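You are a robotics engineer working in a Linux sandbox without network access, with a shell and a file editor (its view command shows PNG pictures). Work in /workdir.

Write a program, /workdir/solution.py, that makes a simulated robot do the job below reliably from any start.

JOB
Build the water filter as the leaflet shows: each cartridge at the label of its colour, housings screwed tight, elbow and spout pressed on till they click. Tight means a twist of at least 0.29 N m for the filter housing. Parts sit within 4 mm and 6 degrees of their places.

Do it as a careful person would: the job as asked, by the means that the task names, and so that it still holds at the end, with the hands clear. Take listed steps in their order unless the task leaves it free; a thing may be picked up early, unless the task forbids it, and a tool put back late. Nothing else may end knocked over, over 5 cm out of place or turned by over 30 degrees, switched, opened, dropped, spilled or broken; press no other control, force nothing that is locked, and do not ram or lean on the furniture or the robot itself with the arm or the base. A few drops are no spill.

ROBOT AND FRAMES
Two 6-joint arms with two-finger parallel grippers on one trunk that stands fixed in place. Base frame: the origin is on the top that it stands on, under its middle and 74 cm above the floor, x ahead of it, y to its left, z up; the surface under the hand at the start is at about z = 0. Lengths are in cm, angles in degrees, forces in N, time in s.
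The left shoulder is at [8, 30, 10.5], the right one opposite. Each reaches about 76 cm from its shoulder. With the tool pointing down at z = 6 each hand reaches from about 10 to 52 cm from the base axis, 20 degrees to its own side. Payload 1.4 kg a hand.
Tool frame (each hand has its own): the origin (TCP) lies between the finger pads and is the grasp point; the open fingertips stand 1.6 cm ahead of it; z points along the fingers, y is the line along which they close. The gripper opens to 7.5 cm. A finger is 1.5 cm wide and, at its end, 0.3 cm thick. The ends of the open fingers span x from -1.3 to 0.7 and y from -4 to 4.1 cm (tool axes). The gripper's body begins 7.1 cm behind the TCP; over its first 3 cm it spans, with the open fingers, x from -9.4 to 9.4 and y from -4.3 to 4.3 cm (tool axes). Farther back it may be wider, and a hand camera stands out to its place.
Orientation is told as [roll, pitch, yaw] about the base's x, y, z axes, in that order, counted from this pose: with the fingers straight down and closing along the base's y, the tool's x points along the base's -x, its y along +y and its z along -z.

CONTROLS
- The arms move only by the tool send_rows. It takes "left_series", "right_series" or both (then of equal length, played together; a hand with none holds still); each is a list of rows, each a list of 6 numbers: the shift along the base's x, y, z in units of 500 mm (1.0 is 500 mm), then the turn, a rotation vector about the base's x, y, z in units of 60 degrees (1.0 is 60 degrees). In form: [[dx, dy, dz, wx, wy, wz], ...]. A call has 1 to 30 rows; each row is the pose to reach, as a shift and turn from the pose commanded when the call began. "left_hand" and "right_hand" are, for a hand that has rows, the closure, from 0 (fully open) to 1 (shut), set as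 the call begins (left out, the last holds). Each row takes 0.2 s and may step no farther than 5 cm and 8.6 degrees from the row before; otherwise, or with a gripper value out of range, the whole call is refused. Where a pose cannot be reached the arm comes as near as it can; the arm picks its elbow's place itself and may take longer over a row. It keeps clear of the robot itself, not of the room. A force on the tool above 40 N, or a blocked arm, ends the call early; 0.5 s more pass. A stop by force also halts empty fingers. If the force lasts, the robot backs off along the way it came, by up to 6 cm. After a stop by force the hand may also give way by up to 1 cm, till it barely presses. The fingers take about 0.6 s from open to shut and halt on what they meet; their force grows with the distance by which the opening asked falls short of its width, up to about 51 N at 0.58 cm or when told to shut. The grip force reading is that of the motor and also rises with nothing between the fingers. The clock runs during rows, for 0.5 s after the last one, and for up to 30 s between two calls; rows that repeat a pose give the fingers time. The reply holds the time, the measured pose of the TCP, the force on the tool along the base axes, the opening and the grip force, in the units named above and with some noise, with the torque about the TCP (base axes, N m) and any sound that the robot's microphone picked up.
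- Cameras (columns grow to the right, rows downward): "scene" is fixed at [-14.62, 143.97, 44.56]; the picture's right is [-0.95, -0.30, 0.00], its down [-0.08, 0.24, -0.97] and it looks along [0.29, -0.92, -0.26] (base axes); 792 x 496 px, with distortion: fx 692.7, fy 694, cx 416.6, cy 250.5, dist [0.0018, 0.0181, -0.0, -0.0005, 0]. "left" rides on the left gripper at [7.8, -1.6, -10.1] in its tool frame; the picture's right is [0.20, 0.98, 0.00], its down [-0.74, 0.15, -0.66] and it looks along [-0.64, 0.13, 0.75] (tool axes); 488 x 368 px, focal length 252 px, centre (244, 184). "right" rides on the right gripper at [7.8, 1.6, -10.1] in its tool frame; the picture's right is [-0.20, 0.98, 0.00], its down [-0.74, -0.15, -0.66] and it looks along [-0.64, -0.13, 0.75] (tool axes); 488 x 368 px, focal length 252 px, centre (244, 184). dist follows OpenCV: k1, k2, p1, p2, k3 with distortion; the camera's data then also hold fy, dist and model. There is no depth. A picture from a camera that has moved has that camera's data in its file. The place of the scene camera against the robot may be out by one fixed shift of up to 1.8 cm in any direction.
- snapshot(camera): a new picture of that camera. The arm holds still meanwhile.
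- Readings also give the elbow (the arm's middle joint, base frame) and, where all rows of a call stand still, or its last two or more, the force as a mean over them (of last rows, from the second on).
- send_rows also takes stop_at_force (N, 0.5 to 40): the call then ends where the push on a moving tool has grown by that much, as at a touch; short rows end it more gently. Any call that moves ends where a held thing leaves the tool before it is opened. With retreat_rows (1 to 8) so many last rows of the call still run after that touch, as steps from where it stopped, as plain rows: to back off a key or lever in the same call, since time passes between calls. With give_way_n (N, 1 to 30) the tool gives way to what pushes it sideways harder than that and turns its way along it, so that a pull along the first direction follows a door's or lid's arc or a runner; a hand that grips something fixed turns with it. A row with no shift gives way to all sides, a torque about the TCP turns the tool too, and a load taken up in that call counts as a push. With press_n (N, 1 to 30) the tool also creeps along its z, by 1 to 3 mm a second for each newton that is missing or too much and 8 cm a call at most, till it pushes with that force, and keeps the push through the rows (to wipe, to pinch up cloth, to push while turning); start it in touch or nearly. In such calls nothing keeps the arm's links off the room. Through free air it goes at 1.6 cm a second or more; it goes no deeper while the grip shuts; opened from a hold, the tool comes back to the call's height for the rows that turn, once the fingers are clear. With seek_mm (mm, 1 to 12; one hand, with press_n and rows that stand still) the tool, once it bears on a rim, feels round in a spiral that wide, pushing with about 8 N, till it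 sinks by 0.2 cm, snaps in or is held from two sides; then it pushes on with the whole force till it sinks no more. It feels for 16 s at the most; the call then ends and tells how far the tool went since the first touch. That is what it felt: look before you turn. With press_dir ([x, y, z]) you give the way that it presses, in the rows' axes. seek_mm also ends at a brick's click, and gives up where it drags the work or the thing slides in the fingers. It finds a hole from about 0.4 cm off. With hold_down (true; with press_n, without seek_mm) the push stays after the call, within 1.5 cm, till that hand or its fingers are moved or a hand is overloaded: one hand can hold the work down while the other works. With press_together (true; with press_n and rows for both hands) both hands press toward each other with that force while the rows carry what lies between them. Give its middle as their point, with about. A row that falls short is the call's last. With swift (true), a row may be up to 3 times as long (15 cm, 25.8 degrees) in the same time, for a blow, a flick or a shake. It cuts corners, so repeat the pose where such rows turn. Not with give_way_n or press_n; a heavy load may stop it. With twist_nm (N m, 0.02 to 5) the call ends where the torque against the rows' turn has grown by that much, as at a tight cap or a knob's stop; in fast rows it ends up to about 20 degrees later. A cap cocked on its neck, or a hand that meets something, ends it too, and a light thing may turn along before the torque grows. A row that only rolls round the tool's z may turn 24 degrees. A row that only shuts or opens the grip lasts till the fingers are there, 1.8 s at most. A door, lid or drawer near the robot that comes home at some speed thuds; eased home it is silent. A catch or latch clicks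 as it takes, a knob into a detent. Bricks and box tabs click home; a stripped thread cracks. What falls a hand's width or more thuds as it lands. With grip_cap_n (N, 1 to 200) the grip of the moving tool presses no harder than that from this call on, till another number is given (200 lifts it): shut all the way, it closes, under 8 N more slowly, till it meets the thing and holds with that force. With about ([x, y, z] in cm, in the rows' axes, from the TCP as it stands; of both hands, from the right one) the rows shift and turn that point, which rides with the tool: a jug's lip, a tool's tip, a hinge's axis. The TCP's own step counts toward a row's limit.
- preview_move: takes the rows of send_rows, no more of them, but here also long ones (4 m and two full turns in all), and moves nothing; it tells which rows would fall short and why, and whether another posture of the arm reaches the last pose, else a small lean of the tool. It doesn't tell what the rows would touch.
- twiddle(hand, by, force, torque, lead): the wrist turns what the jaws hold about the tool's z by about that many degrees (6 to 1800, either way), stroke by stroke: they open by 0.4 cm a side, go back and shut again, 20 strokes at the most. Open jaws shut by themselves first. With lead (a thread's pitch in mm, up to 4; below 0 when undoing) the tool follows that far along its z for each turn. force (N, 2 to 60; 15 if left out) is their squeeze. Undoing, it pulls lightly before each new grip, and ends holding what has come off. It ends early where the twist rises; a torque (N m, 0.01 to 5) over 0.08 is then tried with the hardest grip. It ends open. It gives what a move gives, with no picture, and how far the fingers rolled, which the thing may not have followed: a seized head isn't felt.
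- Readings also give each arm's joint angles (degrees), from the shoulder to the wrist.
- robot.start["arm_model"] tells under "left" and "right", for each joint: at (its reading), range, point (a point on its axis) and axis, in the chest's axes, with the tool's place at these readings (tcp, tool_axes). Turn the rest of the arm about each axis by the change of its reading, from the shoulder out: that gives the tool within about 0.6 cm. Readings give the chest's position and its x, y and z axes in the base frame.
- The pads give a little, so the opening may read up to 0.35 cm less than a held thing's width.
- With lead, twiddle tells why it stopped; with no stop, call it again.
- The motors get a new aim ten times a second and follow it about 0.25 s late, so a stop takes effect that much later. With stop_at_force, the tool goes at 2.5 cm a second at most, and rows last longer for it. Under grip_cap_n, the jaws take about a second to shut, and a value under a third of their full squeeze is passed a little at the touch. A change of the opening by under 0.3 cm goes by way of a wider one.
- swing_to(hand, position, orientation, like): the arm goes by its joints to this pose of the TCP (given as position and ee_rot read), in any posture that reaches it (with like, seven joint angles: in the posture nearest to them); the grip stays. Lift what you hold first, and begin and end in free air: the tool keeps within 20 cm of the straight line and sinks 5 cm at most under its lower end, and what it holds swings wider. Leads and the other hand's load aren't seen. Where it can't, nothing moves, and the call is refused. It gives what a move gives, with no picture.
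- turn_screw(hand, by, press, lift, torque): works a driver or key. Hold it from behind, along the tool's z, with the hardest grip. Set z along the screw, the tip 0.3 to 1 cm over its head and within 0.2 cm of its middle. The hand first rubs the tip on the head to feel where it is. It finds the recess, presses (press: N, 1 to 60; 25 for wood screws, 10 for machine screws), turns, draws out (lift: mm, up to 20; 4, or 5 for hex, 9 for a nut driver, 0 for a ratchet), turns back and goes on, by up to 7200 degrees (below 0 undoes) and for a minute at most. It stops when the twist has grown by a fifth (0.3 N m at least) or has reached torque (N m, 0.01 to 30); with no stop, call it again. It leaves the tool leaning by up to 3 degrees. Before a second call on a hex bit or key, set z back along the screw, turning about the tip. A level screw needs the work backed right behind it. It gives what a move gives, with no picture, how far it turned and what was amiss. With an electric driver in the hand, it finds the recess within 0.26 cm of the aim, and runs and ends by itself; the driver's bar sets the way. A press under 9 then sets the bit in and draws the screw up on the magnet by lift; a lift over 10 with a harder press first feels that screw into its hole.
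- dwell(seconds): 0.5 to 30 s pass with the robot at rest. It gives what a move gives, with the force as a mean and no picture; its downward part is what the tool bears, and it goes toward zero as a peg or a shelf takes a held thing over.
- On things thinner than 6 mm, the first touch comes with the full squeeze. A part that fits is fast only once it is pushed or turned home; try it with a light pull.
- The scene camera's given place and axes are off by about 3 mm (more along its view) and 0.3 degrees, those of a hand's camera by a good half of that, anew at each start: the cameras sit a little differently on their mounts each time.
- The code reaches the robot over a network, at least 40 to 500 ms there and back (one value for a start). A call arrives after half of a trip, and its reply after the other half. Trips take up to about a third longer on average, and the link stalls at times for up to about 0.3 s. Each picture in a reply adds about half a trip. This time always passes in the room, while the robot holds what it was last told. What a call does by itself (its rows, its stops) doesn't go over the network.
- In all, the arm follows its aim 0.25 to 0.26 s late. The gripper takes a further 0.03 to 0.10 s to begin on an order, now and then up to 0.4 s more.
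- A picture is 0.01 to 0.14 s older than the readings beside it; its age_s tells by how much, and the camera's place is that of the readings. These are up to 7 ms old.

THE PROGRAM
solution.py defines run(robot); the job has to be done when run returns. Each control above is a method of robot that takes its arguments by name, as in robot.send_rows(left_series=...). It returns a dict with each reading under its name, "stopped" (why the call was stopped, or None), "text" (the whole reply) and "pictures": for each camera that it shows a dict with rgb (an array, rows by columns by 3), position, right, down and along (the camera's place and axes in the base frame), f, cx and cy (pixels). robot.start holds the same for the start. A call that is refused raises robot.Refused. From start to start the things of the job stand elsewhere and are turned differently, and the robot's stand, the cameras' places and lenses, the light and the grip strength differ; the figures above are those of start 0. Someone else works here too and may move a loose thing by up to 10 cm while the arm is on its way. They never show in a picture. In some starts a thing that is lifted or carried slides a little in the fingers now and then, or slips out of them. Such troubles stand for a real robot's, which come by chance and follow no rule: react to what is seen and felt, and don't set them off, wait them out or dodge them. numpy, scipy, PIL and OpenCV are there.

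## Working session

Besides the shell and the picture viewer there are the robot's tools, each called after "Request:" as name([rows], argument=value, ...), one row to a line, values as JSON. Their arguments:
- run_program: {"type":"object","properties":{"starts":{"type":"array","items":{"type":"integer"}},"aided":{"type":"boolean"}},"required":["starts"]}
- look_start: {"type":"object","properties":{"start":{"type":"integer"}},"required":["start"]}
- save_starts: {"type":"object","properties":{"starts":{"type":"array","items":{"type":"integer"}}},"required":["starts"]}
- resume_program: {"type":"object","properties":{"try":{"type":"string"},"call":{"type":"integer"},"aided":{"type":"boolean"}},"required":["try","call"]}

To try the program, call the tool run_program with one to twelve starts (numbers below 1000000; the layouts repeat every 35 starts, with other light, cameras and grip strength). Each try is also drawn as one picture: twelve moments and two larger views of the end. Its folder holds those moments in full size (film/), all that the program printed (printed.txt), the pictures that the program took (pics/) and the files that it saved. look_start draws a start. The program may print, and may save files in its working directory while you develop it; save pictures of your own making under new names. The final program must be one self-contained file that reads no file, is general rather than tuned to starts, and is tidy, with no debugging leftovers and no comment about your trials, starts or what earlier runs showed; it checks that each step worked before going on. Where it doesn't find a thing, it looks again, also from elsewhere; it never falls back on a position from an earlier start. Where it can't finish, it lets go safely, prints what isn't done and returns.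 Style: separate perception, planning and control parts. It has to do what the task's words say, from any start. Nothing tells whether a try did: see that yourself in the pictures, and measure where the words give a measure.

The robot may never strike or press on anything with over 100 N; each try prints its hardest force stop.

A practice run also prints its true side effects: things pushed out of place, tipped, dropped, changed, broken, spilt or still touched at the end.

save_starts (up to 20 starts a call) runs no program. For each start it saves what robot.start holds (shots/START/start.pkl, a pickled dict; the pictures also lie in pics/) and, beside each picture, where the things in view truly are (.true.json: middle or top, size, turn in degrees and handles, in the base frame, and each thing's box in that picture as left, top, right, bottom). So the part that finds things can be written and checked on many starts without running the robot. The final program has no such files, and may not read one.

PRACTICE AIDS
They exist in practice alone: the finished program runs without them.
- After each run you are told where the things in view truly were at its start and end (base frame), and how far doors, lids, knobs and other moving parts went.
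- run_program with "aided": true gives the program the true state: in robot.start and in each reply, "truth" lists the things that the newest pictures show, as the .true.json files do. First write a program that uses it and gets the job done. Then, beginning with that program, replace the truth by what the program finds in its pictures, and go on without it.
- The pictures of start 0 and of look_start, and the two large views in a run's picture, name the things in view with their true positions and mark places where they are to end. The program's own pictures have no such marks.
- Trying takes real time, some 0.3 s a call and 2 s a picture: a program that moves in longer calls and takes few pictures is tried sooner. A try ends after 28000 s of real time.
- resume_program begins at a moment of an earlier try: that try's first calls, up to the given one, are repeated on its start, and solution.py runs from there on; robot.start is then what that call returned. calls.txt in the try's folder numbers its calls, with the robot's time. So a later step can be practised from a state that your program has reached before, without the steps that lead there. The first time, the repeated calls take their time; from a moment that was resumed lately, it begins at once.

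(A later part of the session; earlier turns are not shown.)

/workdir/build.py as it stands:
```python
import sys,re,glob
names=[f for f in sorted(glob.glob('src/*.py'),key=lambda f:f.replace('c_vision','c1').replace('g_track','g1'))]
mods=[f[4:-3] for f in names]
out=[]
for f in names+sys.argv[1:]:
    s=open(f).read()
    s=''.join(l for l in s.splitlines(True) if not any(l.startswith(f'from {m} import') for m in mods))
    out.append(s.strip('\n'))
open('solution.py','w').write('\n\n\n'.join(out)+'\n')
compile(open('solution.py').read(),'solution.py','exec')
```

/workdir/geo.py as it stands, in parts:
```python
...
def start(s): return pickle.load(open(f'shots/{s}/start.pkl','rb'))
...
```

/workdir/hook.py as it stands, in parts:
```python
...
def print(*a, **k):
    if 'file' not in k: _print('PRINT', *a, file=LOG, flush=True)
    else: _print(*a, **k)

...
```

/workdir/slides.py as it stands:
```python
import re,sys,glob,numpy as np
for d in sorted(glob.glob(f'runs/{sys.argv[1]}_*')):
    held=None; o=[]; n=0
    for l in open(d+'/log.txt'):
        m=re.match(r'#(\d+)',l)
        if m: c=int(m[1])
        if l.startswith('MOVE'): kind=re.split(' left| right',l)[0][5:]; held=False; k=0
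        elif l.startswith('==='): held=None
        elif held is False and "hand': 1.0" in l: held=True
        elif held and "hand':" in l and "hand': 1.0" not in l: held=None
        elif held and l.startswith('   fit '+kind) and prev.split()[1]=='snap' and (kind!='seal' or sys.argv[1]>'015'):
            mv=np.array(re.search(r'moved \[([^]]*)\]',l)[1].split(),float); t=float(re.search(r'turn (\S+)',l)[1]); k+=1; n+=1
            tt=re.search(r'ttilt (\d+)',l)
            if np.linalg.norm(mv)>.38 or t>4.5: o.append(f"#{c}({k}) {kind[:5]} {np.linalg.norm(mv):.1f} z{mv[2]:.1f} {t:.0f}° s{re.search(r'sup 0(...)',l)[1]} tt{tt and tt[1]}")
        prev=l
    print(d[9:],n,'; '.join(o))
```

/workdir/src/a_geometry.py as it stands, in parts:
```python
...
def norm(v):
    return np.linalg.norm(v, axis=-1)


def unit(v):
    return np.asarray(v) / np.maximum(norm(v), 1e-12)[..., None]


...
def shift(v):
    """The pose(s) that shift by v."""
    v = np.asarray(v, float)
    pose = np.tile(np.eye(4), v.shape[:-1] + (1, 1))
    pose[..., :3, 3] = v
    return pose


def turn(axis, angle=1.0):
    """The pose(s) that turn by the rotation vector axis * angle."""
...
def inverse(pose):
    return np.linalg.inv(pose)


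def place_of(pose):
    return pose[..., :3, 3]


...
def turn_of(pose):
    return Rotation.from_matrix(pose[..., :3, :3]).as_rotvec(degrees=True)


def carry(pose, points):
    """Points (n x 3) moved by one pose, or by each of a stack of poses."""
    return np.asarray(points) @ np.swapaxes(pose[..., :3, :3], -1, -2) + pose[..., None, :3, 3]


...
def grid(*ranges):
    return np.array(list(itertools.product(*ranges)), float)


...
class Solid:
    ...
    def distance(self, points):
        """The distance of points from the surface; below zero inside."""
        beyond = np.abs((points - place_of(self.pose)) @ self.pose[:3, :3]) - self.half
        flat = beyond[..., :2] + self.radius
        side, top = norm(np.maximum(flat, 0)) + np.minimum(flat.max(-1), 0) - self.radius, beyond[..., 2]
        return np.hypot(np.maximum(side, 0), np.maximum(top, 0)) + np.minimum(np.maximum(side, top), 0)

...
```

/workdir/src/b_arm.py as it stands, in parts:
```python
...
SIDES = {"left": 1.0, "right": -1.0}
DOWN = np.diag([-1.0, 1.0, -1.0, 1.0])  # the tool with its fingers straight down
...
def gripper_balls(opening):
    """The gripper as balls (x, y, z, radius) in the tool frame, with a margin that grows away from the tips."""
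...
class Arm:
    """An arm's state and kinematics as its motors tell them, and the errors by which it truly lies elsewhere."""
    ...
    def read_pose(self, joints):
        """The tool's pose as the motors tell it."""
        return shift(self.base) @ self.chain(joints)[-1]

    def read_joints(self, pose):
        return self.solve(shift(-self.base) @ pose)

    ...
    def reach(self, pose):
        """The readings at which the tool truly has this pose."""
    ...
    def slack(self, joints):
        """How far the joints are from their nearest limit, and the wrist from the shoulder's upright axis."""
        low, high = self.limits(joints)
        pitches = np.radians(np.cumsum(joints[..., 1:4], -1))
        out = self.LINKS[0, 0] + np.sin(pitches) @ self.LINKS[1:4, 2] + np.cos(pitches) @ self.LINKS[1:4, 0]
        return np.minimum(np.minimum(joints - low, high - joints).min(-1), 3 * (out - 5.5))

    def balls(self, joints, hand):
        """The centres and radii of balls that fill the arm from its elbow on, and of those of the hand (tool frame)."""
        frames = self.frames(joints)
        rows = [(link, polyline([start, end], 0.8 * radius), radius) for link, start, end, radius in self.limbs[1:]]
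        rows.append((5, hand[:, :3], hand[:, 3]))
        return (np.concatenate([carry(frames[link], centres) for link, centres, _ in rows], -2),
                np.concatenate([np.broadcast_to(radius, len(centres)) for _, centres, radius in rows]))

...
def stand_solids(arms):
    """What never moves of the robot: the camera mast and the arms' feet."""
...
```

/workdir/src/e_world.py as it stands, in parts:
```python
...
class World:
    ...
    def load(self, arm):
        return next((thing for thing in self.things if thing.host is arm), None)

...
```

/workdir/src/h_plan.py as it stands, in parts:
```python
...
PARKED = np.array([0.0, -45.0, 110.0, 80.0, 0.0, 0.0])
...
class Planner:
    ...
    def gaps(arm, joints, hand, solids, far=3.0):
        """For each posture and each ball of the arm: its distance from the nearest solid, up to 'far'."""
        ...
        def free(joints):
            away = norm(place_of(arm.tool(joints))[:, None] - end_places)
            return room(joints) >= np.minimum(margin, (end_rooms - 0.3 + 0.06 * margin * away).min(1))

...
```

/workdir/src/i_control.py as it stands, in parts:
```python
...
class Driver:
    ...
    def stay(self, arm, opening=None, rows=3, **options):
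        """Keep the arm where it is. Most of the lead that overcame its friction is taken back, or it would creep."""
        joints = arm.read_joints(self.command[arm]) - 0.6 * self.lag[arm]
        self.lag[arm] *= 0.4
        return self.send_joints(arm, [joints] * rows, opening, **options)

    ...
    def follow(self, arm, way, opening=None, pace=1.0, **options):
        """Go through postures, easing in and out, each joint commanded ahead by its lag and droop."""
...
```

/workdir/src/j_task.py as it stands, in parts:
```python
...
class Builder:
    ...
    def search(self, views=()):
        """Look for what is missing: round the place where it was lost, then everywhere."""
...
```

View /workdir/v/a.png

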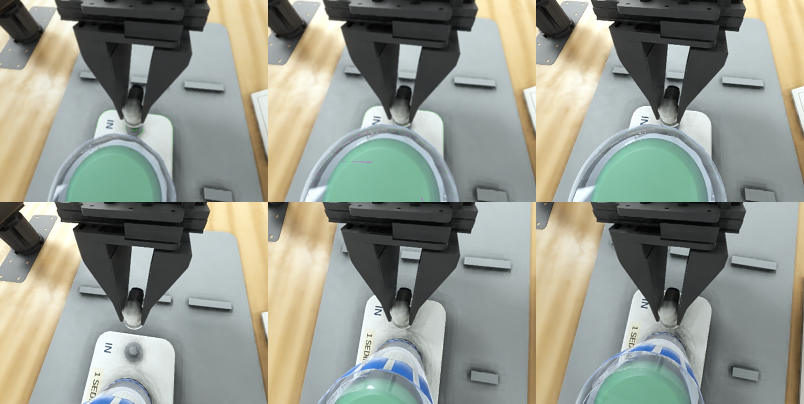

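```bash
cd /workdir && ./ll 016_start0 462 492; echo; ./ll 016_start14 362 383; python slides.py 016 | tail -30
```

```text
 fit black cartridge sup 0.90 n 129 moved [ 0.03 0.02 -0.1 ] turn 0.6 tilt 0.6 err [ 0.16 0.05 -0.08] ttilt 180 [6.2,14.2]
 SITS black cartridge True [-0.02 0.03 -0.1 0.5 -0.23 0. ]
=== ADVANCE cap 3 call 296 cpu 41
 mem 347 MB wall 11
MOVE cap left tilt 18 cost 4.9 [12.28 20.12 0.91] -> [33.54 24.42 13.46] station 1
#297 t453 l n19 {left_hand: 0.17} [10.22,18.05,10.62] F [1.9,-1.7,1.6] w 6.18 0.0 
#298s fit cap sup 0.91 n 40 moved [0.16 0.1 0.01] turn 0.0 tilt 0.0 err [0.14 0.02 0.02] ttilt 0 [0.0,1.8]
#299 t455 l n7 [10.99,19.11,7.72] F [-0.8,-1.4,1.2] w 6.18 0.1 left hand out of reach,approached as far as the arm can: row 5 (row 5: the arm would meet the robots body; 
#300s fit cap sup 0.93 n 46 moved [ 0.18 -0.02 -0. ] turn 0.0 tilt 0.1 err [ 0.2 -0.09 0.02] ttilt 0 [0.0,1.8]
#301 t456 l n7 [10.99,19.12,7.72] F [-0.3,-1.9,1.1] w 6.18 0.0 left hand out of reach,approached as far as the arm can: row 1 (row 1: the arm would meet the robots body; 
PRINT Trying again: the left arm has met something.
#302 t458 l n3 {left_hand: 0.17} [10.94,19.11,7.73] F [0.6,0.0,0.0] w 6.18 0.0 
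#303 t458 l n6 [10.97,19.13,7.72] F [0.1,-2.1,0.9] w 6.18 0.1 left hand out of reach,approached as far as the arm can: row 1 (row 1: the arm would meet the robots body; s
PRINT Trying again: the left arm has met something.
=== ADVANCE cap 3 call 303 cpu 41
 mem 347 MB wall 11
MOVE cap left tilt 18 cost 4.6 [12.49 20.11 0.91] -> [33.53 24.42 13.45] station 1
#304 t460 l n5 {left_hand: 0.17} [10.15,18.58,10.08] F [0.5,-0.8,1.9] w 6.18 0.2 
#305s fit cap sup 0.91 n 41 moved [ 0.09 0.02 -0.02] turn 0.0 tilt 0.0 err [ 0.15 -0.07 0.02] ttilt 0 [0.0,1.8]
#306 t462 l n6 [10.71,19.31,7.78] F [-1.7,-2.6,2.3] w 6.18 0.1 left hand out of reach,approached as far as the arm can: row 4 (row 4: the arm would meet the robots body; 
#307s fit cap sup 0.93 n 46 moved [ 0.11 -0.03 -0.02] turn 0.1 tilt 0.1 err [ 0.18 -0.12 0.02] ttilt 0 [0.0,1.8]
#308 t463 l n7 [10.73,19.41,7.7] F [-1.3,-1.4,1.4] w 6.18 0.1 left hand out of reach,approached as far as the arm can: row 1 (row 1: the arm would meet the robots body; s
PRINT Trying again: the left arm has met something.
#309 t464 l n3 {left_hand: 0.17} [10.72,19.4,7.72] F [-0.4,-0.8,-0.4] w 6.18 0.0 
#310 t465 l n6 [10.72,19.4,7.72] F [0.2,-1.4,0.4] w 6.18 0.1 left hand out of reach,approached as far as the arm can: row 1 (row 1: the arm would meet the robots body; sh
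PRINT Trying again: the left arm has met something.
=== ADVANCE cap 3 call 310 cpu 41

#232 t337 r n2 [12.58,23.23,8.18] F [-0.2,-3.8,0.0] w 5.42 0.1 right hand out of reach,approached as far as the arm can: row 1 (row 1: the arm would meet the other arm; s
#233 t338 r n3 [12.57,23.23,8.18] F [-0.4,-3.1,-0.1] w 5.42 0.0 right hand out of reach,approached as far as the arm can: row 1 (row 1: the arm would meet the other arm; 
#234 t338 r n3 [12.57,23.24,8.19] F [-1.2,-3.5,-0.5] w 5.42 0.1 right hand out of reach,approached as far as the arm can: row 1 (row 1: the arm would meet the other arm; 
#235 t339 r n3 [12.57,23.24,8.19] F [-0.5,-2.7,0.1] w 5.42 0.0 right hand out of reach,approached as far as the arm can: row 1 (row 1: the arm would meet the other arm; s
#236 t340 r n3 [12.56,23.25,8.19] F [0.3,-2.9,-0.2] w 5.42 0.0 right hand out of reach,approached as far as the arm can: row 1 (row 1: the arm would meet the other arm; s
#237 t341 r n3 {grip_cap_n: 30,right_hand: 1.0} [12.6,23.35,8.25] F [-0.5,-2.7,0.5] w 3.7 28.1 
#238 t342 r n2 {right_hand: 1.0} [12.6,23.35,8.25] F [-0.4,-2.9,-0.3] w 3.7 28.1 
#239 t343 r n5 [12.52,23.66,8.28] F [-0.6,-5.7,-1.6] w 3.7 28.3 right hand out of reach,approached as far as the arm can: row 1 (row 1: the arm would meet the other arm; 
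#240s fit orange cartridge sup 0.67 n 97 moved [ 0.03 0.01 -0.03] turn 0.5 tilt 1.2 err [ 0.05 -0.04 -0.05] ttilt 0 [0.0,8.0]
#241 t344 r n14 [12.44,23.75,8.44] F [1.8,1.2,0.5] w 3.7 28.4 right hand out of reach,approached as far as the arm can: row 1 (row 1: the arm would meet the other arm; sh
PRINT Trying again: the right arm has met something.
#242 t345 r n3 [12.44,23.75,8.41] F [0.2,-3.3,0.2] w 3.7 28.7 right hand out of reach,approached as far as the arm can: row 1 (row 1: the arm would meet the other arm; sh
#243s fit orange cartridge sup 0.72 n 106 moved [ 0. -0.04 0.01] turn 0.0 tilt 1.2 err [ 0.08 -0.07 -0.01] ttilt 0 [0.1,8.2]
#244 t346 r n3 S15 [12.45,23.75,8.42] F [-1.4,-4.0,0.3] w 3.7 27.9 right hand out of reach,approached as far as the arm can: row 1 (row 1: the arm would meet the other ar
#245 t347 r n3 {right_hand: 0.27} [12.45,23.76,8.43] F [-0.8,-3.7,-0.6] w 5.39 0.0 right hand out of reach,approached as far as the arm can: row 3 (row 3: the arm would m
#246 t348 r n5 [12.43,23.89,8.64] F [-1.6,-5.2,-1.2] w 5.39 0.0 right hand out of reach,approached as far as the arm can: row 1 (row 1: the arm would meet the other arm; 
PRINT Trying again: the right arm has met something.
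#247 t349 r n3 {right_hand: 0.27} [12.39,23.91,8.65] F [-0.3,-1.8,-1.0] w 5.39 0.1 
#248 t350 r n5 [12.39,23.91,8.65] F [-0.3,-2.3,-1.6] w 5.39 0.0 right hand out of reach,approached as far as the arm can: row 1 (row 1: the arm would meet the other arm; 
PRINT Trying again: the right arm has met something.
start0 44 
start1 138 #107(3) seal 0.4 z0.3 2° s.87 tt1; #516(2) housi 0.4 z-0.1 3° s.77 tt2; #617(5) elbow 1.6 z-0.6 24° s.67 ttNone; #883(41) elbow 0.9 z0.5 26° s.69 ttNone
start10 80 #187(5) washe 0.6 z-0.4 20° s.85 tt23; #240(1) cream 0.3 z0.3 5° s.66 tt90; #633(4) elbow 1.9 z-1.0 24° s.64 ttNone
start11 138 #91(7) seal 0.1 z0.1 5° s.52 tt9; #641(4) elbow 0.9 z0.7 16° s.67 tt4; #646(5) elbow 0.4 z0.1 5° s.71 tt14
start13 144 #584(4) elbow 2.2 z-1.2 24° s.60 ttNone; #624(8) elbow 1.1 z-0.9 11° s.80 ttNone
start14 36 
start15 166 #605(5) elbow 1.7 z-0.8 20° s.71 ttNone; #993(3) elbow 2.2 z-1.1 25° s.69 ttNone
start16 38 #77(1) seal 0.1 z0.1 5° s.85 tt2
start21 130 #231(1) cream 1.6 z-1.6 1° s.72 tt180; #573(6) housi 0.4 z-0.4 1° s.78 tt1; #667(4) elbow 1.7 z-0.8 20° s.59 tt1; #746(19) elbow 1.1 z-0.5 20° s.54 tt18
start23 123 #55(2) seal 1.1 z0.9 6° s.63 tt0; #57(3) seal 0.7 z-0.5 2° s.82 tt5; #354(1) cap 0.1 z0.0 6° s.70 tt0; #356(2) cap 0.1 z0.0 6° s.82 tt10; #634(3) elbow 1.8 z-0.9 19° s.68 ttNone; #638(5) elbow 1.3 z-0.9 20° s.59 ttNone
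start28 86 
start8 186 #103(2) seal 0.7 z0.5 3° s.85 tt1; #105(3) seal 0.5 z-0.4 2° s.90 tt2; #111(5) seal 0.1 z-0.1 9° s.84 tt8; #117(7) seal 0.1 z0.1 9° s.72 tt9; #666(4) elbow 1.8 z-0.8 23° s.72 ttNone; #668(5) elbow 0.3 z0.0 5° s.65 ttNone; #1061(4) elbow 1.7 z-0.7 24° s.69 ttNone
```

```bash
cd /workdir && grep -h "would meet" runs/01[3-6]_start*/log.txt | sed 's/.*can: //' | sed 's/[0-9.]\+/N/g' | sort | uniq -c | sort -rn | head; grep -c "would meet" runs/01[3-6]_start*/log.txt | grep -v ":0"; grep -c "out of reach" runs/016_start*/log.txt; cat src/b_arm.py
```

```text
    311 row N (row N: the arm would meet the robot's body; short by N cm and N degrees)
     24 row N (row N: the arm would meet the other arm; short by N cm and N degrees)
runs/014_start3/log.txt:1
runs/016_start0/log.txt:19
runs/016_start13/log.txt:283
runs/016_start14/log.txt:24
runs/016_start28/log.txt:8
runs/016_start0/log.txt:19
runs/016_start1/log.txt:0
runs/016_start10/log.txt:1
runs/016_start11/log.txt:0
runs/016_start13/log.txt:283
runs/016_start14/log.txt:24
runs/016_start15/log.txt:0
runs/016_start16/log.txt:0
runs/016_start21/log.txt:0
runs/016_start23/log.txt:0
runs/016_start28/log.txt:8
runs/016_start8/log.txt:0
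from a_geometry import *
# ======================================================================================
# The robot's body
# ======================================================================================

SIDES = {"left": 1.0, "right": -1.0}
DOWN = np.diag([-1.0, 1.0, -1.0, 1.0])  # the tool with its fingers straight down
FULL_OPENING = 7.5

# Sections of a finger in the tool frame: z, least x, greatest x, thickness.
FINGER = ((1.6, -0.6, 0.7, 0.2), (-1.4, -2.6, 0.75, 0.65), (-5.2, -5.3, 0.8, 2.3), (-7.0, -9.4, 0.8, 2.3))
# A finger's outline as its camera sees it, with y counted from its pad: down the inner edge and up the outer one.
FINGER_OUTLINE = np.array([[-4.43, 0, -4.5], [-3.54, 0, -2.5], [-1.59, 0, 0.3], [-0.5, 0, 1.48], [0.56, 0, 1.48],
                           [0.56, 0.24, 1.48], [0.75, 0.31, 0.3], [0.75, 0.5, -0.8], [0.75, 0.68, -1.6],
                           [0.75, 2.11, -5.0]])


def camera_mount(side):
    """The pose of a hand's camera in its tool frame."""
    s = SIDES[side]
    right, along = np.array([0.2032 * s, 0.9791, 0.0]), np.array([-0.6425, 0.1333 * s, 0.7546])
    return frame(right, np.cross(along, right), along, [7.77, -1.6 * s, -10.13])


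def gripper_pieces(side, opening, ways=(-1, 1)):
    """The gripper, with its fingers on these sides of y, as convex clouds of points in the tool frame."""
    half, s = opening / 2, SIDES[side]
    pieces = [grid((-9.0, 0.2), (-4.3, 4.3), (-7.0, -9.0)),
              grid((-1.0, 0.7), (s * (half - 3.6), s * half), (-6.4, -7.1))]
    for way in ways:
        sections = [grid((low, high), (way * half, way * (half + thick)), [z]) for z, low, high, thick in FINGER]
        pieces += [np.vstack(pair) for pair in itertools.pairwise(sections)]
    return pieces


def gripper_balls(opening):
    """The gripper as balls (x, y, z, radius) in the tool frame, with a margin that grows away from the tips."""
    balls = [(x, y, -7.6, 1.9) for x, y in grid(np.linspace(-8.2, -0.4, 5), np.linspace(-3.1, 3.1, 4))]
    for z in (1.35, 0.8, 0.0, -1.0, -2.2, -3.5, -5.0, -6.4):
        low, high, thick = (np.interp(-z, -np.array(FINGER)[:, 0], column) for column in np.array(FINGER).T[1:])
        across = np.linspace(low + thick / 2 + 0.1, high - thick / 2 - 0.1, 3 if z > -2 else 4)
        balls += [(x, way * (opening + thick) / 2, z, thick / 2 + 0.2 - 0.06 * z) for x, way in grid(across, (-1, 1))]
    return np.array(balls)


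class Arm:
    """An arm's state and kinematics as its motors tell them, and the errors by which it truly lies elsewhere."""

    AXES = (Z, Y, Y, Y, -X, Z)
    LINKS = np.array([[2, 0, 0], [0, 0, 26.4], [-6, 0, 24.5], [0, 0, 7.4], [0, 0, 0], [4.4, 0, 16.63]])
    LOW = np.array([-143.0, -86.0, 27.0, -86.0, -86.0, -116.0])
    HIGH = np.array([143.0, 116.0, 170.0, 86.0, 86.0, 116.0])
    # Shift and tilt of the stand, offsets of the joints, their sag per N m, shift and turn of the hand.
    ERROR_SPREAD = np.array([1, 1, 0.7, 0.5, 0.5, 0.01, 1, 1, 1, 3, 3, 3, 0.1, 0.15, 0.4, 0.2, 0.2, 0.4, 0.3, 0.3, 0.3])

    def __init__(self, side, base):
        self.side = side
        self.base = np.asarray(base, float)
        self.mount = camera_mount(side)
        self.errors = np.zeros(len(self.ERROR_SPREAD))
        self.joints = self.home = np.zeros(6)
        self.opening = FULL_OPENING
        camera = [8.4, -1.7 * SIDES[side], -10.9]
        # Upper arm, elbow, forearm, wrist, gripper motor, camera and its stalk: link, two ends, radius.
        self.limbs = ((1, [0, 0, -19], [0, 0, -5], 4.6), (2, [6, 0, -24.5], [1.5, 0, -21.5], 6.0),
                      (2, [0, 0, -17], [0, 0, 0], 4.2), (3, [-3.5, 0, -7.4], [-6, 0, 0], 4.2),
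                      (5, [-4.4, 0, -10], [-4.4, 0, -17], 3.7), (5, camera, np.add(camera, [0.3, 0, -0.3]), 2.3),
                      (5, [-1.5, 0, -12.5], camera, 1.3))

    @property
    def pose(self):
        return self.tool(self.joints)

    def chain(self, joints):
        """The frames at the ends of the six links, counted from the arm's base; the last is the tool's."""
        frames = [np.eye(4)]
        for axis, link, angle in zip(self.AXES, self.LINKS, np.moveaxis(joints, -1, 0)):
            frames.append(frames[-1] @ turn(axis, angle) @ shift(link))
        return frames[1:]

    def solve(self, pose):
        """The joint angles of a tool pose counted from the arm's base; out of reach, the arm is straight."""
        wrist = carry(pose, [-self.LINKS[5]])[..., 0, :]
        yaw = heading(wrist)
        hand = turn(Z, -yaw) @ pose
        pitch = np.arctan2(hand[..., 0, 2], hand[..., 2, 2]) % (2 * np.pi)
        lean, roll = np.arcsin(np.clip(hand[..., 1, 2], -1, 1)), np.arctan2(hand[..., 1, 0], hand[..., 1, 1])
        out = norm(wrist[..., :2]) - self.LINKS[0, 0] - self.LINKS[3, 2] * np.sin(pitch)
        up = wrist[..., 2] - self.LINKS[3, 2] * np.cos(pitch)
        upper, fore = norm(self.LINKS[1:3])
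        cosine = (out ** 2 + up ** 2 - upper ** 2 - fore ** 2) / (2 * upper * fore)
        bend = np.arccos(np.clip(cosine, -1, 1))
        shoulder = np.arctan2(out, up) - np.arctan2(fore * np.sin(bend), upper + fore * np.cos(bend))
        elbow = bend - np.arctan2(self.LINKS[2, 0], self.LINKS[2, 2])
        return np.stack([yaw, *np.degrees([shoulder, elbow, pitch - shoulder - elbow, lean, roll])], -1)

    def read_pose(self, joints):
        """The tool's pose as the motors tell it."""
        return shift(self.base) @ self.chain(joints)[-1]

    def read_joints(self, pose):
        return self.solve(shift(-self.base) @ pose)

    @staticmethod
    def joint_errors(joints, errors):
        pitches = np.radians(np.cumsum(joints[..., 1:4], -1) - [0, 14, 0])
        moments = np.sin(pitches) * [7.5, 4.5, 1.3]
        sag = np.cumsum(moments[..., ::-1], -1)[..., ::-1] * errors[..., 12:15]
        return errors[..., 6:12] + sag @ np.eye(6)[1:4]

    def frames(self, joints, errors=None):
        """Where the links truly are at these readings."""
        errors = self.errors if errors is None else errors
        stand = shift(self.base) @ nudge(errors[..., :6])
        frames = [stand @ link for link in self.chain(joints + self.joint_errors(joints, errors))]
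        return frames[:-1] + [frames[-1] @ nudge(errors[..., 15:])]

    def tool(self, joints, errors=None):
        """Where the tool truly is at these readings."""
        return self.frames(joints, errors)[-1]

    def reach(self, pose):
        """The readings at which the tool truly has this pose."""
        stand = shift(self.base) @ nudge(self.errors[:6])
        true = self.solve(inverse(stand) @ pose @ inverse(nudge(self.errors[15:])))
        joints = true
        for _ in range(3):
            joints = true - self.joint_errors(joints, self.errors)
        return joints

    def limits(self, joints):
        """The least and greatest readings near a posture; the joints' true angles have to be in range, too."""
        ahead = self.read_joints(self.tool(joints)) - joints
        return self.LOW + np.maximum(0, -ahead - 1.5), self.HIGH - np.maximum(0, ahead - 1.5)

    def within(self, joints, beyond=0.0):
        """The posture with each joint brought into its range, or to so far beyond it."""
        low, high = self.limits(joints)
        return np.clip(joints, low - beyond, high + beyond)

    def slack(self, joints):
        """How far the joints are from their nearest limit, and the wrist from the shoulder's upright axis."""
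        low, high = self.limits(joints)
        pitches = np.radians(np.cumsum(joints[..., 1:4], -1))
        out = self.LINKS[0, 0] + np.sin(pitches) @ self.LINKS[1:4, 2] + np.cos(pitches) @ self.LINKS[1:4, 0]
        return np.minimum(np.minimum(joints - low, high - joints).min(-1), 3 * (out - 5.5))

    def balls(self, joints, hand):
        """The centres and radii of balls that fill the arm from its elbow on, and of those of the hand (tool frame)."""
        frames = self.frames(joints)
        rows = [(link, polyline([start, end], 0.8 * radius), radius) for link, start, end, radius in self.limbs[1:]]
        rows.append((5, hand[:, :3], hand[:, 3]))
        return (np.concatenate([carry(frames[link], centres) for link, centres, _ in rows], -2),
                np.concatenate([np.broadcast_to(radius, len(centres)) for _, centres, radius in rows]))

    def solids(self, joints):
        """The arm without its gripper."""
        frames = self.frames(joints)
        solids = []
        for link, start, end, radius in self.limbs:
            extra = 0.7 * radius * unit(np.subtract(end, start))
            solids.append(rod(start - extra, end + extra, radius).moved(frames[link]))
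        return solids

    def gripper(self, before_load=False):
        """The gripper's pieces, or only those that can come between its camera and what it holds."""
        ways = [way for way in (-1, 1) if not before_load or way * self.mount[1, 3] > self.opening / 2 - 0.1]
        return [carry(self.pose, piece) for piece in gripper_pieces(self.side, self.opening, ways)]


def stand_solids(arms):
    """What never moves of the robot: the camera mast and the arms' feet."""
    solids = [post(5.3, 0, 4), post(4.5, 0, 10), rod([0, 0, 8], [-16.5, 0, 56], 2.8)]
    for arm in arms:
        foot = shift(arm.base * [1, 1, 0])
        solids += [block([-3.7, -10, 0], [3.7, 10, 0.3]).moved(foot), post(4.6, 0, 8).moved(foot),
                   post(5.6, 7, 15).moved(foot)]
    return solids
```

```bash
cd /workdir && ls runs/016_start0/film runs/016_start14/film | head -40; python - <<'EOF'
import cv2,glob,numpy as np
ims=[]
for s in (0,14):
    im=cv2.imread(f'runs/016_start{s}/film.png'); print(im.shape); ims.append(im)
h=ims[0].shape[0]
cv2.imwrite('v/a.png',cv2.resize(np.vstack([im[int(h*.58):] for im in ims]),None,fx=.7,fy=.7,interpolation=cv2.INTER_AREA))
EOF
```

```text
runs/016_start0/film:
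00_0s.png
01_16s.png
02_38s.png
03_68s.png
04_106s.png
05_148s.png
06_189s.png
07_226s.png
08_283s.png
09_351s.png
10_419s.png
11_505s.png

runs/016_start14/film:
00_0s.png
01_15s.png
02_42s.png
03_61s.png
04_102s.png
05_122s.png
06_152s.png
07_180s.png
08_215s.png
09_254s.png
10_318s.png
11_363s.png
(1000, 1280, 3)
(1000, 1280, 3)
```

View /workdir/v/a.png

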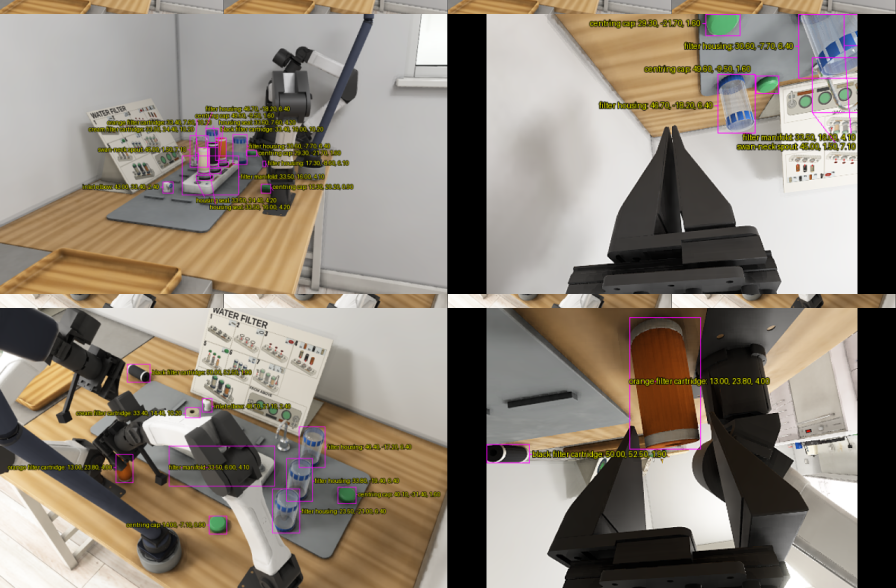

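```bash
cd /workdir && cat > exp_prev.py <<'EOF'
import pickle
def run(robot):
    B = Builder(robot); D = B.driver; rng = np.random.default_rng(int(robot.start['left_position'][0]*1000))
    for arm in B.arms:
        D.follow(arm, [arm.reach(shift(Z*4)@arm.pose).clip(Arm.LOW,Arm.HIGH), PARKED]); D.stay(arm, rng.choice([1.0, 7.4, 5.0]))
    out = []; solids = stand_solids(B.arms); shown = 0
    while len(out) < 500:
        arm = B.arms[rng.integers(2)]; s = SIDES[arm.side]
        centre = np.array([[0, 0, 0], [*arm.base[:2], 0], [*arm.base[:2], 0], [arm.base[0], -arm.base[1], 0]][rng.integers(4)], float)
        a = rng.uniform(-120, 120); p = centre + carry(turn(Z, a), [X * rng.uniform(6, 16)])[0] + Z * rng.choice([1.5, 3, 7, 10, 14, 18])
        tool = shift(p) @ turn(Z, rng.uniform(0, 360)) @ turn(Y, -rng.uniform(-25, 60)) @ DOWN
        q = arm.read_joints(tool)
        if arm.slack(q) < 0: continue
        hand = gripper_balls(arm.opening)
        if not -3 < Planner.gaps(arm, q[None], hand, solids, 6)[0].min() < 2.5: continue
        back = unit(carry(turn(Z, a), [X])[0] + rng.normal(0, .5, 3) + .3 * Z) * 12
        way = arm.read_joints(shift(np.linspace(1, 0, 25)[:, None] * back) @ tool)
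        if arm.slack(way).min() < 0 or Planner.gaps(arm, way[:1], hand, solids, 6)[0].min() < 5: continue
        way = np.vstack([np.linspace(arm.joints, way[0], 7)[1:-1], way])
        poses = arm.read_pose(way); start = D.command[arm]
        rows = np.hstack([place_of(poses - start) / 50, turn_of(poses @ inverse(start)) / 60])
        try: r = robot.preview_move(**{f'{arm.side}_series': rows.round(6).tolist()})
        except robot.Refused as e: r = {'text': 'REFUSED ' + str(e)}
        if shown < 1: shown += 1; print(r)
        out.append((arm.side, arm.base, arm.opening, way, r['text']))
    pickle.dump(out, open('prev.pkl', 'wb'))
EOF
python build.py exp_prev.py
```

```text
(no output)
```

Request:
run_program(starts=[3,6], aided=true)

```text
start 3: the program ran to its end; ended at 83 s after 504 calls; force stops 0; side effects: none; picture: runs/017_start3/film.png
truly, at the start (base frame, cm): filter manifold middle [27.6, 11.4, 4.1], turned -89.0 degrees; housing seal middle [25.5, 34.5, 1.7], turned -90.0 degrees; cartridge washer middle [45.0, 18.5, 1.6], turned -90.0 degrees; cream filter cartridge middle [31.7, 44.1, 4.7], turned 122.0 degrees; centring cap middle [11.4, -1.6, 0.9], turned 115.0 degrees; housing seal middle [35.0, 34.5, 1.7], turned -90.0 degrees; cartridge washer middle [45.0, 11.0, 1.6], turned -90.0 degrees; black filter cartridge middle [43.5, 50.4, 4.7], turned 71.0 degrees; centring cap middle [43.5, -26.8, 1.6], turned -179.0 degrees; housing seal middle [44.5, 34.5, 1.7], turned -90.0 degrees; orange filter cartridge middle [13.8, 41.1, 4.0], turned 31.0 degrees; centring cap middle [37.3, -12.4, 1.6], turned 162.0 degrees; filter housing middle [22.6, -23.5, 6.4], turned -32.0 degrees; filter housing middle [36.6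, -23.0, 6.4], turned -80.0 degrees; filter housing middle [59.1, -15.9, 5.7], turned 26.0 degrees; inlet elbow middle [50.2, 23.8, 2.4], turned -95.0 degrees
truly, at the end (base frame, cm): filter manifold middle [27.6, 11.4, 4.1], turned -89.0 degrees; housing seal middle [25.5, 34.5, 1.7], turned -90.0 degrees; cartridge washer middle [45.0, 18.5, 1.6], turned -90.0 degrees; cream filter cartridge middle [31.7, 44.1, 4.7], turned 122.0 degrees; centring cap middle [11.4, -1.6, 0.9], turned 115.0 degrees; housing seal middle [35.0, 34.5, 1.7], turned -90.0 degrees; cartridge washer middle [45.0, 11.0, 1.6], turned -90.0 degrees; black filter cartridge middle [43.5, 50.4, 4.7], turned 71.0 degrees; centring cap middle [43.5, -26.8, 1.6], turned -179.0 degrees; housing seal middle [44.5, 34.5, 1.7], turned -90.0 degrees; cartridge washer middle [45.0, 3.5, 1.6], turned -90.0 degrees; orange filter cartridge middle [13.8, 41.1, 4.0], turned 31.0 degrees; centring cap middle [37.3, -12.4, 1.6], turned 162.0 degrees; filter housing middle [22.6, -23.5, 6.4], turned -32.0 degrees; filter housing middle [36.6, -23.0, 6.4], turned -80.0 degrees; filter housing middle [59.1, -15.9, 5.7], turned 26.0 degrees
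tool turned by [-4.0, 13.0, -7.0] degrees about the base axes)', 'left hand would fall short': 'row 28, 29, 30 (row 28: the arm would meet the other arm; short by 0.7 cm and 0.0 degrees; no clear posture reaches the last pose from here; it does with the tool turned by [-4.0, 13.0, -7.0] degrees about the base axes)', 'truth': [{'name': 'filter manifold', 'centre': [27.6, 11.4, 4.1], 'size': [33.0, 10.4, 6.8], 'yaw': -89.0, 'tilt': 0, 'foot_top_z': [0.7, 7.5]}, {'name': 'housing seal', 'centre': [25.5, 34.5, 1.7], 'size': [5.8, 5.8, 0.5], 'yaw': -90.0, 'tilt': 0, 'foot_top_z': [1.4, 1.9]}, {'name': 'cartridge washer', 'centre': [45.0, 18.5, 1.6], 'size': [2.8, 2.7, 0.4], 'yaw': -90.0, 'tilt': 0, 'foot_top_z': [1.4, 1.9]}, {'name': 'cream filter cartridge', 'centre': [31.7, 44.1, 4.7], 'size': [3.8, 3.8, 8.0], 'yaw': 122.0, 'tilt': 0, 'foot_top_z': [0.7, 8.7]}, {'name': 'centring cap', 'centre': [11.4, -1.6, 0.9], 'size': [4.6, 4.6, 1.8], 'yaw': 115.0, 'tilt': 0, 'foot_top_z': [0.0, 1.8]}, {'name': 'housing seal', 'centre': [35.0, 34.5, 1.7], 'size': [5.8, 5.8, 0.5], 'yaw': -90.0, 'tilt': 0, 'foot_top_z': [1.4, 1.9]}, {'name': 'cartridge washer', 'centre': [45.0, 11.0, 1.6], 'size': [2.8, 2.7, 0.4], 'yaw': -90.0, 'tilt': 0, 'foot_top_z': [1.4, 1.9]}, {'name': 'black filter cartridge', 'centre': [43.5, 50.4, 4.7], 'size': [3.8, 3.8, 8.0], 'yaw': 71.0, 'tilt': 0, 'foot_top_z': [0.7, 8.7]}, {'name': 'centring cap', 'centre': [43.5, -26.8, 1.6], 'size': [4.6, 4.6, 1.8], 'yaw': -179.0, 'tilt': 0, 'foot_top_z': [0.7, 2.5]}, {'name': 'housing seal', 'centre': [44.5, 34.5, 1.7], 'size': [5.8, 5.8, 0.5], 'yaw': -90.0, 'tilt': 0, 'foot_top_z': [1.4, 1.9]}, {'name': 'orange filter cartridge', 'centre': [13.8, 41.1, 4.0], 'size': [3.8, 3.8, 8.0], 'yaw': 31.0, 'tilt': 0, 'foot_top_z':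 [0.0, 8.0]}, {'name': 'centring cap', 'centre': [37.3, -12.4, 1.6], 'size': [4.6, 4.6, 1.8], 'yaw': 162.0, 'tilt': 0, 'foot_top_z': [0.7, 2.5]}, {'name': 'filter housing', 'centre': [22.6, -23.5, 6.4], 'size': [5.6, 5.6, 11.4], 'yaw': -32.0, 'tilt': 0, 'foot_top_z': [0.7, 12.2]}, {'name': 'filter housing', 'centre': [36.6, -23.0, 6.4], 'size': [5.6, 5.6, 11.4], 'yaw': -80.0, 'tilt': 0, 'foot_top_z': [0.7, 12.2]}, {'name': 'filter housing', 'centre': [59.1, -15.9, 5.7], 'size': [5.6, 5.6, 11.4], 'yaw': 26.0, 'tilt': 0, 'foot_top_z': [0.0, 11.5]}, {'name': 'inlet elbow', 'centre': [50.2, 23.8, 2.4], 'size': [3.5, 2.3, 3.4], 'yaw': -95.0, 'tilt': 0, 'foot_top_z': [0.7, 4.1]}], 'pictures': {}}

start 6: the program ran to its end; ended at 69 s after 504 calls; force stops 0; side effects: none; picture: runs/017_start6/film.png
truly, at the start (base frame, cm): filter manifold middle [35.4, 10.3, 4.1], turned -88.0 degrees; housing seal middle [25.5, 34.5, 1.7], turned -90.0 degrees; cartridge washer middle [45.0, 18.5, 1.6], turned -90.0 degrees; cream filter cartridge middle [32.3, 48.3, 4.7], turned -170.0 degrees; centring cap middle [11.7, 13.6, 0.9], turned 0.0 degrees; housing seal middle [35.0, 34.5, 1.7], turned -90.0 degrees; cartridge washer middle [45.0, 11.0, 1.6], turned -90.0 degrees; centring cap middle [23.6, -1.6, 1.6], turned 176.0 degrees; housing seal middle [44.5, 34.5, 1.7], turned -90.0 degrees; cartridge washer middle [45.0, 3.5, 1.6], turned -90.0 degrees; orange filter cartridge middle [23.5, 50.4, 4.7], turned 52.0 degrees; centring cap middle [25.5, -16.6, 1.6], turned -166.0 degrees; filter housing middle [6.8, -12.0, 5.7], turned 137.0 degrees; filter housing middle [34.6, -25.1, 6.4], turned 39.0 degrees; filter housing middle [46.3, -12.2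, 6.4], turned 100.0 degrees; inlet elbow middle [47.9, 25.7, 2.4], turned -176.0 degrees
truly, at the end (base frame, cm): filter manifold middle [35.4, 10.3, 4.1], turned -88.0 degrees; housing seal middle [25.5, 34.5, 1.7], turned -90.0 degrees; cartridge washer middle [45.0, 18.5, 1.6], turned -90.0 degrees; cream filter cartridge middle [32.3, 48.3, 4.7], turned -170.0 degrees; centring cap middle [11.7, 13.6, 0.9], turned 0.0 degrees; housing seal middle [35.0, 34.5, 1.7], turned -90.0 degrees; cartridge washer middle [45.0, 11.0, 1.6], turned -90.0 degrees; black filter cartridge middle [56.5, 46.0, 1.9], turned -91.0 degrees; centring cap middle [23.6, -1.6, 1.6], turned 176.0 degrees; housing seal middle [44.5, 34.5, 1.7], turned -90.0 degrees; cartridge washer middle [45.0, 3.5, 1.6], turned -90.0 degrees; orange filter cartridge middle [23.5, 50.4, 4.7], turned 52.0 degrees; centring cap middle [25.5, -16.6, 1.6], turned -166.0 degrees; filter housing middle [6.8, -12.0, 5.7], turned 137.0 degrees; filter housing middle [34.6, -25.1, 6.4], turned 39.0 degrees; filter housing middle [46.3, -12.2, 6.4], turned 100.0 degrees
grees; another posture of the arm reaches the last pose)', 'left hand would fall short': 'row 6, 7, 8, 9, 10, 11, 12, 13, 14, 15, 16, 17, 18, 19, 20, 21, 22, 23, 24, 25, 26, 27, 28, 29, 30 (row 6: joint 6 at its end (1 is at the shoulder); short by 5.3 cm and 135.0 degrees; another posture of the arm reaches the last pose)', 'truth': [{'name': 'filter manifold', 'centre': [35.4, 10.3, 4.1], 'size': [33.0, 10.4, 6.8], 'yaw': -88.0, 'tilt': 0, 'foot_top_z': [0.7, 7.5]}, {'name': 'housing seal', 'centre': [25.5, 34.5, 1.7], 'size': [5.8, 5.8, 0.5], 'yaw': -90.0, 'tilt': 0, 'foot_top_z': [1.4, 1.9]}, {'name': 'cartridge washer', 'centre': [45.0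, 18.5, 1.6], 'size': [2.8, 2.7, 0.4], 'yaw': -90.0, 'tilt': 0, 'foot_top_z': [1.4, 1.9]}, {'name': 'cream filter cartridge', 'centre': [32.3, 48.3, 4.7], 'size': [3.8, 3.8, 8.0], 'yaw': -170.0, 'tilt': 0, 'foot_top_z': [0.7, 8.7]}, {'name': 'centring cap', 'centre': [11.7, 13.6, 0.9], 'size': [4.6, 4.6, 1.8], 'yaw': 0.0, 'tilt': 0, 'foot_top_z': [0.0, 1.8]}, {'name': 'housing seal', 'centre': [35.0, 34.5, 1.7], 'size': [5.8, 5.8, 0.5], 'yaw': -90.0, 'tilt': 0, 'foot_top_z': [1.4, 1.9]}, {'name': 'cartridge washer', 'centre': [45.0, 11.0, 1.6], 'size': [2.8, 2.7, 0.4], 'yaw': -90.0, 'tilt': 0, 'foot_top_z': [1.4, 1.9]}, {'name': 'centring cap', 'centre': [23.6, -1.6, 1.6], 'size': [4.6, 4.6, 1.8], 'yaw': 176.0, 'tilt': 0, 'foot_top_z': [0.7, 2.5]}, {'name': 'housing seal', 'centre': [44.5, 34.5, 1.7], 'size': [5.8, 5.8, 0.5], 'yaw': -90.0, 'tilt': 0, 'foot_top_z': [1.4, 1.9]}, {'name': 'cartridge washer', 'centre': [45.0, 3.5, 1.6], 'size': [2.8, 2.7, 0.4], 'yaw': -90.0, 'tilt': 0, 'foot_top_z': [1.4, 1.9]}, {'name': 'orange filter cartridge', 'centre': [23.5, 50.4, 4.7], 'size': [3.8, 3.8, 8.0], 'yaw': 52.0, 'tilt': 0, 'foot_top_z': [0.7, 8.7]}, {'name': 'centring cap', 'centre': [25.5, -16.6, 1.6], 'size': [4.6, 4.6, 1.8], 'yaw': -166.0, 'tilt': 0, 'foot_top_z': [0.7, 2.5]}, {'name': 'filter housing', 'centre': [6.8, -12.0, 5.7], 'size': [5.6, 5.6, 11.4], 'yaw': 137.0, 'tilt': 0, 'foot_top_z': [0.0, 11.5]}, {'name': 'filter housing', 'centre': [34.6, -25.1, 6.4], 'size': [5.6, 5.6, 11.4], 'yaw': 39.0, 'tilt': 0, 'foot_top_z': [0.7, 12.2]}, {'name': 'filter housing', 'centre': [46.3, -12.2, 6.4], 'size': [5.6, 5.6, 11.4], 'yaw': 100.0, 'tilt': 0, 'foot_top_z': [0.7, 12.2]}, {'name': 'inlet elbow', 'centre': [47.9, 25.7, 2.4], 'size': [3.5, 2.3, 3.4], 'yaw': -176.0, 'tilt':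 0, 'foot_top_z': [0.7, 4.1]}], 'pictures': {}}
```

```bash
cd /workdir && cat > pv.py <<'EOF'
import sys,pickle,re; sys.path.insert(0,'src')
from h_plan import *
np.set_printoptions(precision=1,suppress=True,linewidth=200)
DATA=[]
for d in ('017_start3','017_start6'):
    O=pickle.load(open(f'runs/{d}/prev.pkl','rb')); A={s:Arm(s,b) for s,b,*_ in O}; arms=[A['left'],A['right']]
    for s,b,op,way,text in O:
        m=re.search(r'\(row (\d+): ([^;]*);',text)
        DATA.append((arms,A[s],op,way,int(m[1])-1 if m else None,m[2] if m else text[:12] if 'REF' in text else 'ok'))
if __name__=='__main__':
    print(Counter((w,i is not None and i>5) for *_,i,w in DATA)); print(arms[0].base,arms[1].base)
    R={}
    for arms,arm,op,way,i,why in DATA:
        if why=='ok' or 'meet' in why and i>5:
            S=stand_solids(arms); c,r=arm.balls(way[i or -1],gripper_balls(op)); G=np.array([s.distance(c)-r for s in S]); si,bi=np.unravel_index(G.argmin(),G.shape)
            nm=['m0','m1','m2','plate','foot','sh','plate','foot','sh'][si]+('' if si<3 else '_own' if (si<6)==(arm.side=='left') else '_oth')
            n=len(r)-len(gripper_balls(op)); part={6.0:'elbow',4.2:'fore/wrist',3.7:'motor',2.3:'cam',1.3:'stalk'}[r[bi]] if bi<n else 'plate' if bi<n+20 else 'finger'
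            R.setdefault((nm,part),([],[]))[why=='ok'].append(G.min())
    for k in sorted(R):
        a,b=map(np.array,R[k]); print(k,'stop',len(a),np.percentile(a,[0,25,50,75,100]) if len(a) else '','ok',len(b),np.sort(b)[:3])
EOF
python pv.py
```

```text
Counter({('ok', False): 491, ("the arm would meet the robot's body", True): 454, ('the arm would meet the other arm', True): 21, ('joint 6 at its end (1 is at the shoulder)', False): 20, ('joint 4 at its end (1 is at the shoulder)', False): 5, ('joint 4, 6 at its end (1 is at the shoulder)', False): 4, ("the arm would meet the robot's body", False): 3, ('the arm would meet the other arm', False): 1, ('joint 1, 4 at its end (1 is at the shoulder)', False): 1})
[ 6.  30.  10.5] [  6.  -30.   10.5]
('foot_own', 'cam') stop 1 [-1.1 -1.1 -1.1 -1.1 -1.1] ok 0 []
('m0', 'cam') stop 0  ok 1 [1.2]
('m0', 'finger') stop 1 [-0.1 -0.1 -0.1 -0.1 -0.1] ok 3 [0.8 2.9 3. ]
('m1', 'cam') stop 1 [-2.2 -2.2 -2.2 -2.2 -2.2] ok 14 [-1.9 -1.4  0.4]
('m1', 'finger') stop 13 [-1.9 -1.3 -1.1 -0.8 -0.6] ok 48 [-1.1 -1.  -0.8]
('m1', 'plate') stop 7 [-2.7 -2.3 -2.1 -1.2 -0.9] ok 25 [-1.9 -1.7 -1.6]
('m2', 'cam') stop 6 [-2.2 -1.7 -1.6 -1.4 -1.2] ok 26 [-1.4 -1.2 -1.1]
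('m2', 'finger') stop 1 [-0.3 -0.3 -0.3 -0.3 -0.3] ok 5 [-0.3  0.1  1.9]
('m2', 'fore/wrist') stop 6 [-1.9 -1.5 -1.3 -1.  -0.8] ok 5 [-1.9  0.8  0.9]
('m2', 'plate') stop 5 [-1.3 -1.3 -1.1 -0.9 -0.5] ok 10 [-0.3  0.2  0.3]
('plate_oth', 'cam') stop 3 [3.2 4.3 5.3 6.1 6.9] ok 0 []
('plate_oth', 'finger') stop 8 [0.2 0.8 1.  1.8 4.4] ok 1 [3.]
('plate_own', 'cam') stop 3 [0.8 1.1 1.4 1.8 2.2] ok 5 [1.5 1.7 2.2]
('plate_own', 'finger') stop 39 [-0.   1.1  1.9  2.3  3.8] ok 21 [-0.2  0.7  0.8]
('sh_oth', 'cam') stop 1 [2.4 2.4 2.4 2.4 2.4] ok 1 [0.2]
('sh_oth', 'finger') stop 11 [-0.2  1.4  2.2  2.9  6.7] ok 7 [0.2 1.  1. ]
('sh_oth', 'fore/wrist') stop 2 [1.6 1.8 2.  2.2 2.4] ok 1 [3.]
('sh_oth', 'plate') stop 13 [-1.2  0.   1.6  3.2 10.4] ok 6 [-0.8  1.3  2.5]
('sh_own', 'cam') stop 147 [-2.6 -0.9 -0.4  0.4  3.5] ok 123 [-1.7 -1.5 -1.5]
('sh_own', 'finger') stop 101 [-1.7 -0.4  0.3  0.8  3.2] ok 75 [-0.2 -0.1  0.1]
('sh_own', 'motor') stop 3 [0.2 0.7 1.3 2.3 3.2] ok 2 [-0.2  0.2]
('sh_own', 'plate') stop 103 [-2.  -0.6  0.   1.   2.7] ok 112 [-1.1 -1.  -0.7]
```

```bash
cd /workdir && grep -n "^class Solid" -A62 src/a_geometry.py | grep -v '^\d*-$' | cut -d- -f2- ; cat > pv2.py <<'EOF'
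from pv import *
# occupancy: cubes (relative to nearest foot) that were inside some ball in a free posture are free
G=grid(np.arange(-14,14.1,1),np.arange(-16,16.1,1),np.arange(0.5,22,2)); free=np.full((2,len(G)),9.)
for arms,arm,op,way,i,why in DATA:
    if why=='ok' or 'meet' in why and i>5:
        c,r=arm.balls(way[(i or 30)-1],gripper_balls(op))
        for o in arms:
            rel=(c-o.base*[1,1,0])*[1,SIDES[o.side],1]
            k=norm(rel)<30
            if k.any(): free[int(o is not arm)]=np.minimum(free[int(o is not arm)],(norm(G[:,None]-rel[k])-r[k]).min(1))
im=[]
for f in free:
    F=f.reshape(29,33,11); im.append(np.hstack([np.pad(np.uint8(np.clip(128+F[:,:,z]*60,0,255)),1) for z in range(8)]))
im=cv2.applyColorMap(cv2.resize(np.vstack(im),None,fx=5,fy=5,interpolation=0),cv2.COLORMAP_JET); cv2.imwrite('v/a.png',im)
EOF
python pv2.py
```

```text
150:class Solid:
    """A block whose upright edges are rounded, at most to a cylinder."""
    pose: np.ndarray
    half: np.ndarray
    radius: float = 0.0

    def moved(self, pose):
        return Solid(pose @ self.pose, self.half, self.radius)

    def distance(self, points):
        """The distance of points from the surface; below zero inside."""
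        beyond = np.abs((points - place_of(self.pose)) @ self.pose[:3, :3]) - self.half
        flat = beyond[..., :2] + self.radius
        side, top = norm(np.maximum(flat, 0)) + np.minimum(flat.max(-1), 0) - self.radius, beyond[..., 2]
        return np.hypot(np.maximum(side, 0), np.maximum(top, 0)) + np.minimum(np.maximum(side, top), 0)

    def bounds(self):
        extent = np.abs(self.pose[:3, :3]) @ self.half
        return place_of(self.pose) - extent, place_of(self.pose) + extent

    def cloud(self):
        rim = rounded_rectangle(*self.half[:2], self.radius, self.half[2])[::4]
        return carry(self.pose, np.vstack([rim, -rim]))


def block(low, high, radius=0.0):
    return Solid(shift(np.add(low, high) / 2), np.subtract(high, low) / 2, radius)


def rod(start, end, radius):
    way = np.subtract(end, start)
    return Solid(shift(np.add(start, end) / 2) @ swing(Z, way), np.array([radius, radius, norm(way) / 2]), radius)


def post(radius, low, high, x=0.0):
    return rod([x, 0, low], [x, 0, high], radius)grep: warning: stray \ before d
```

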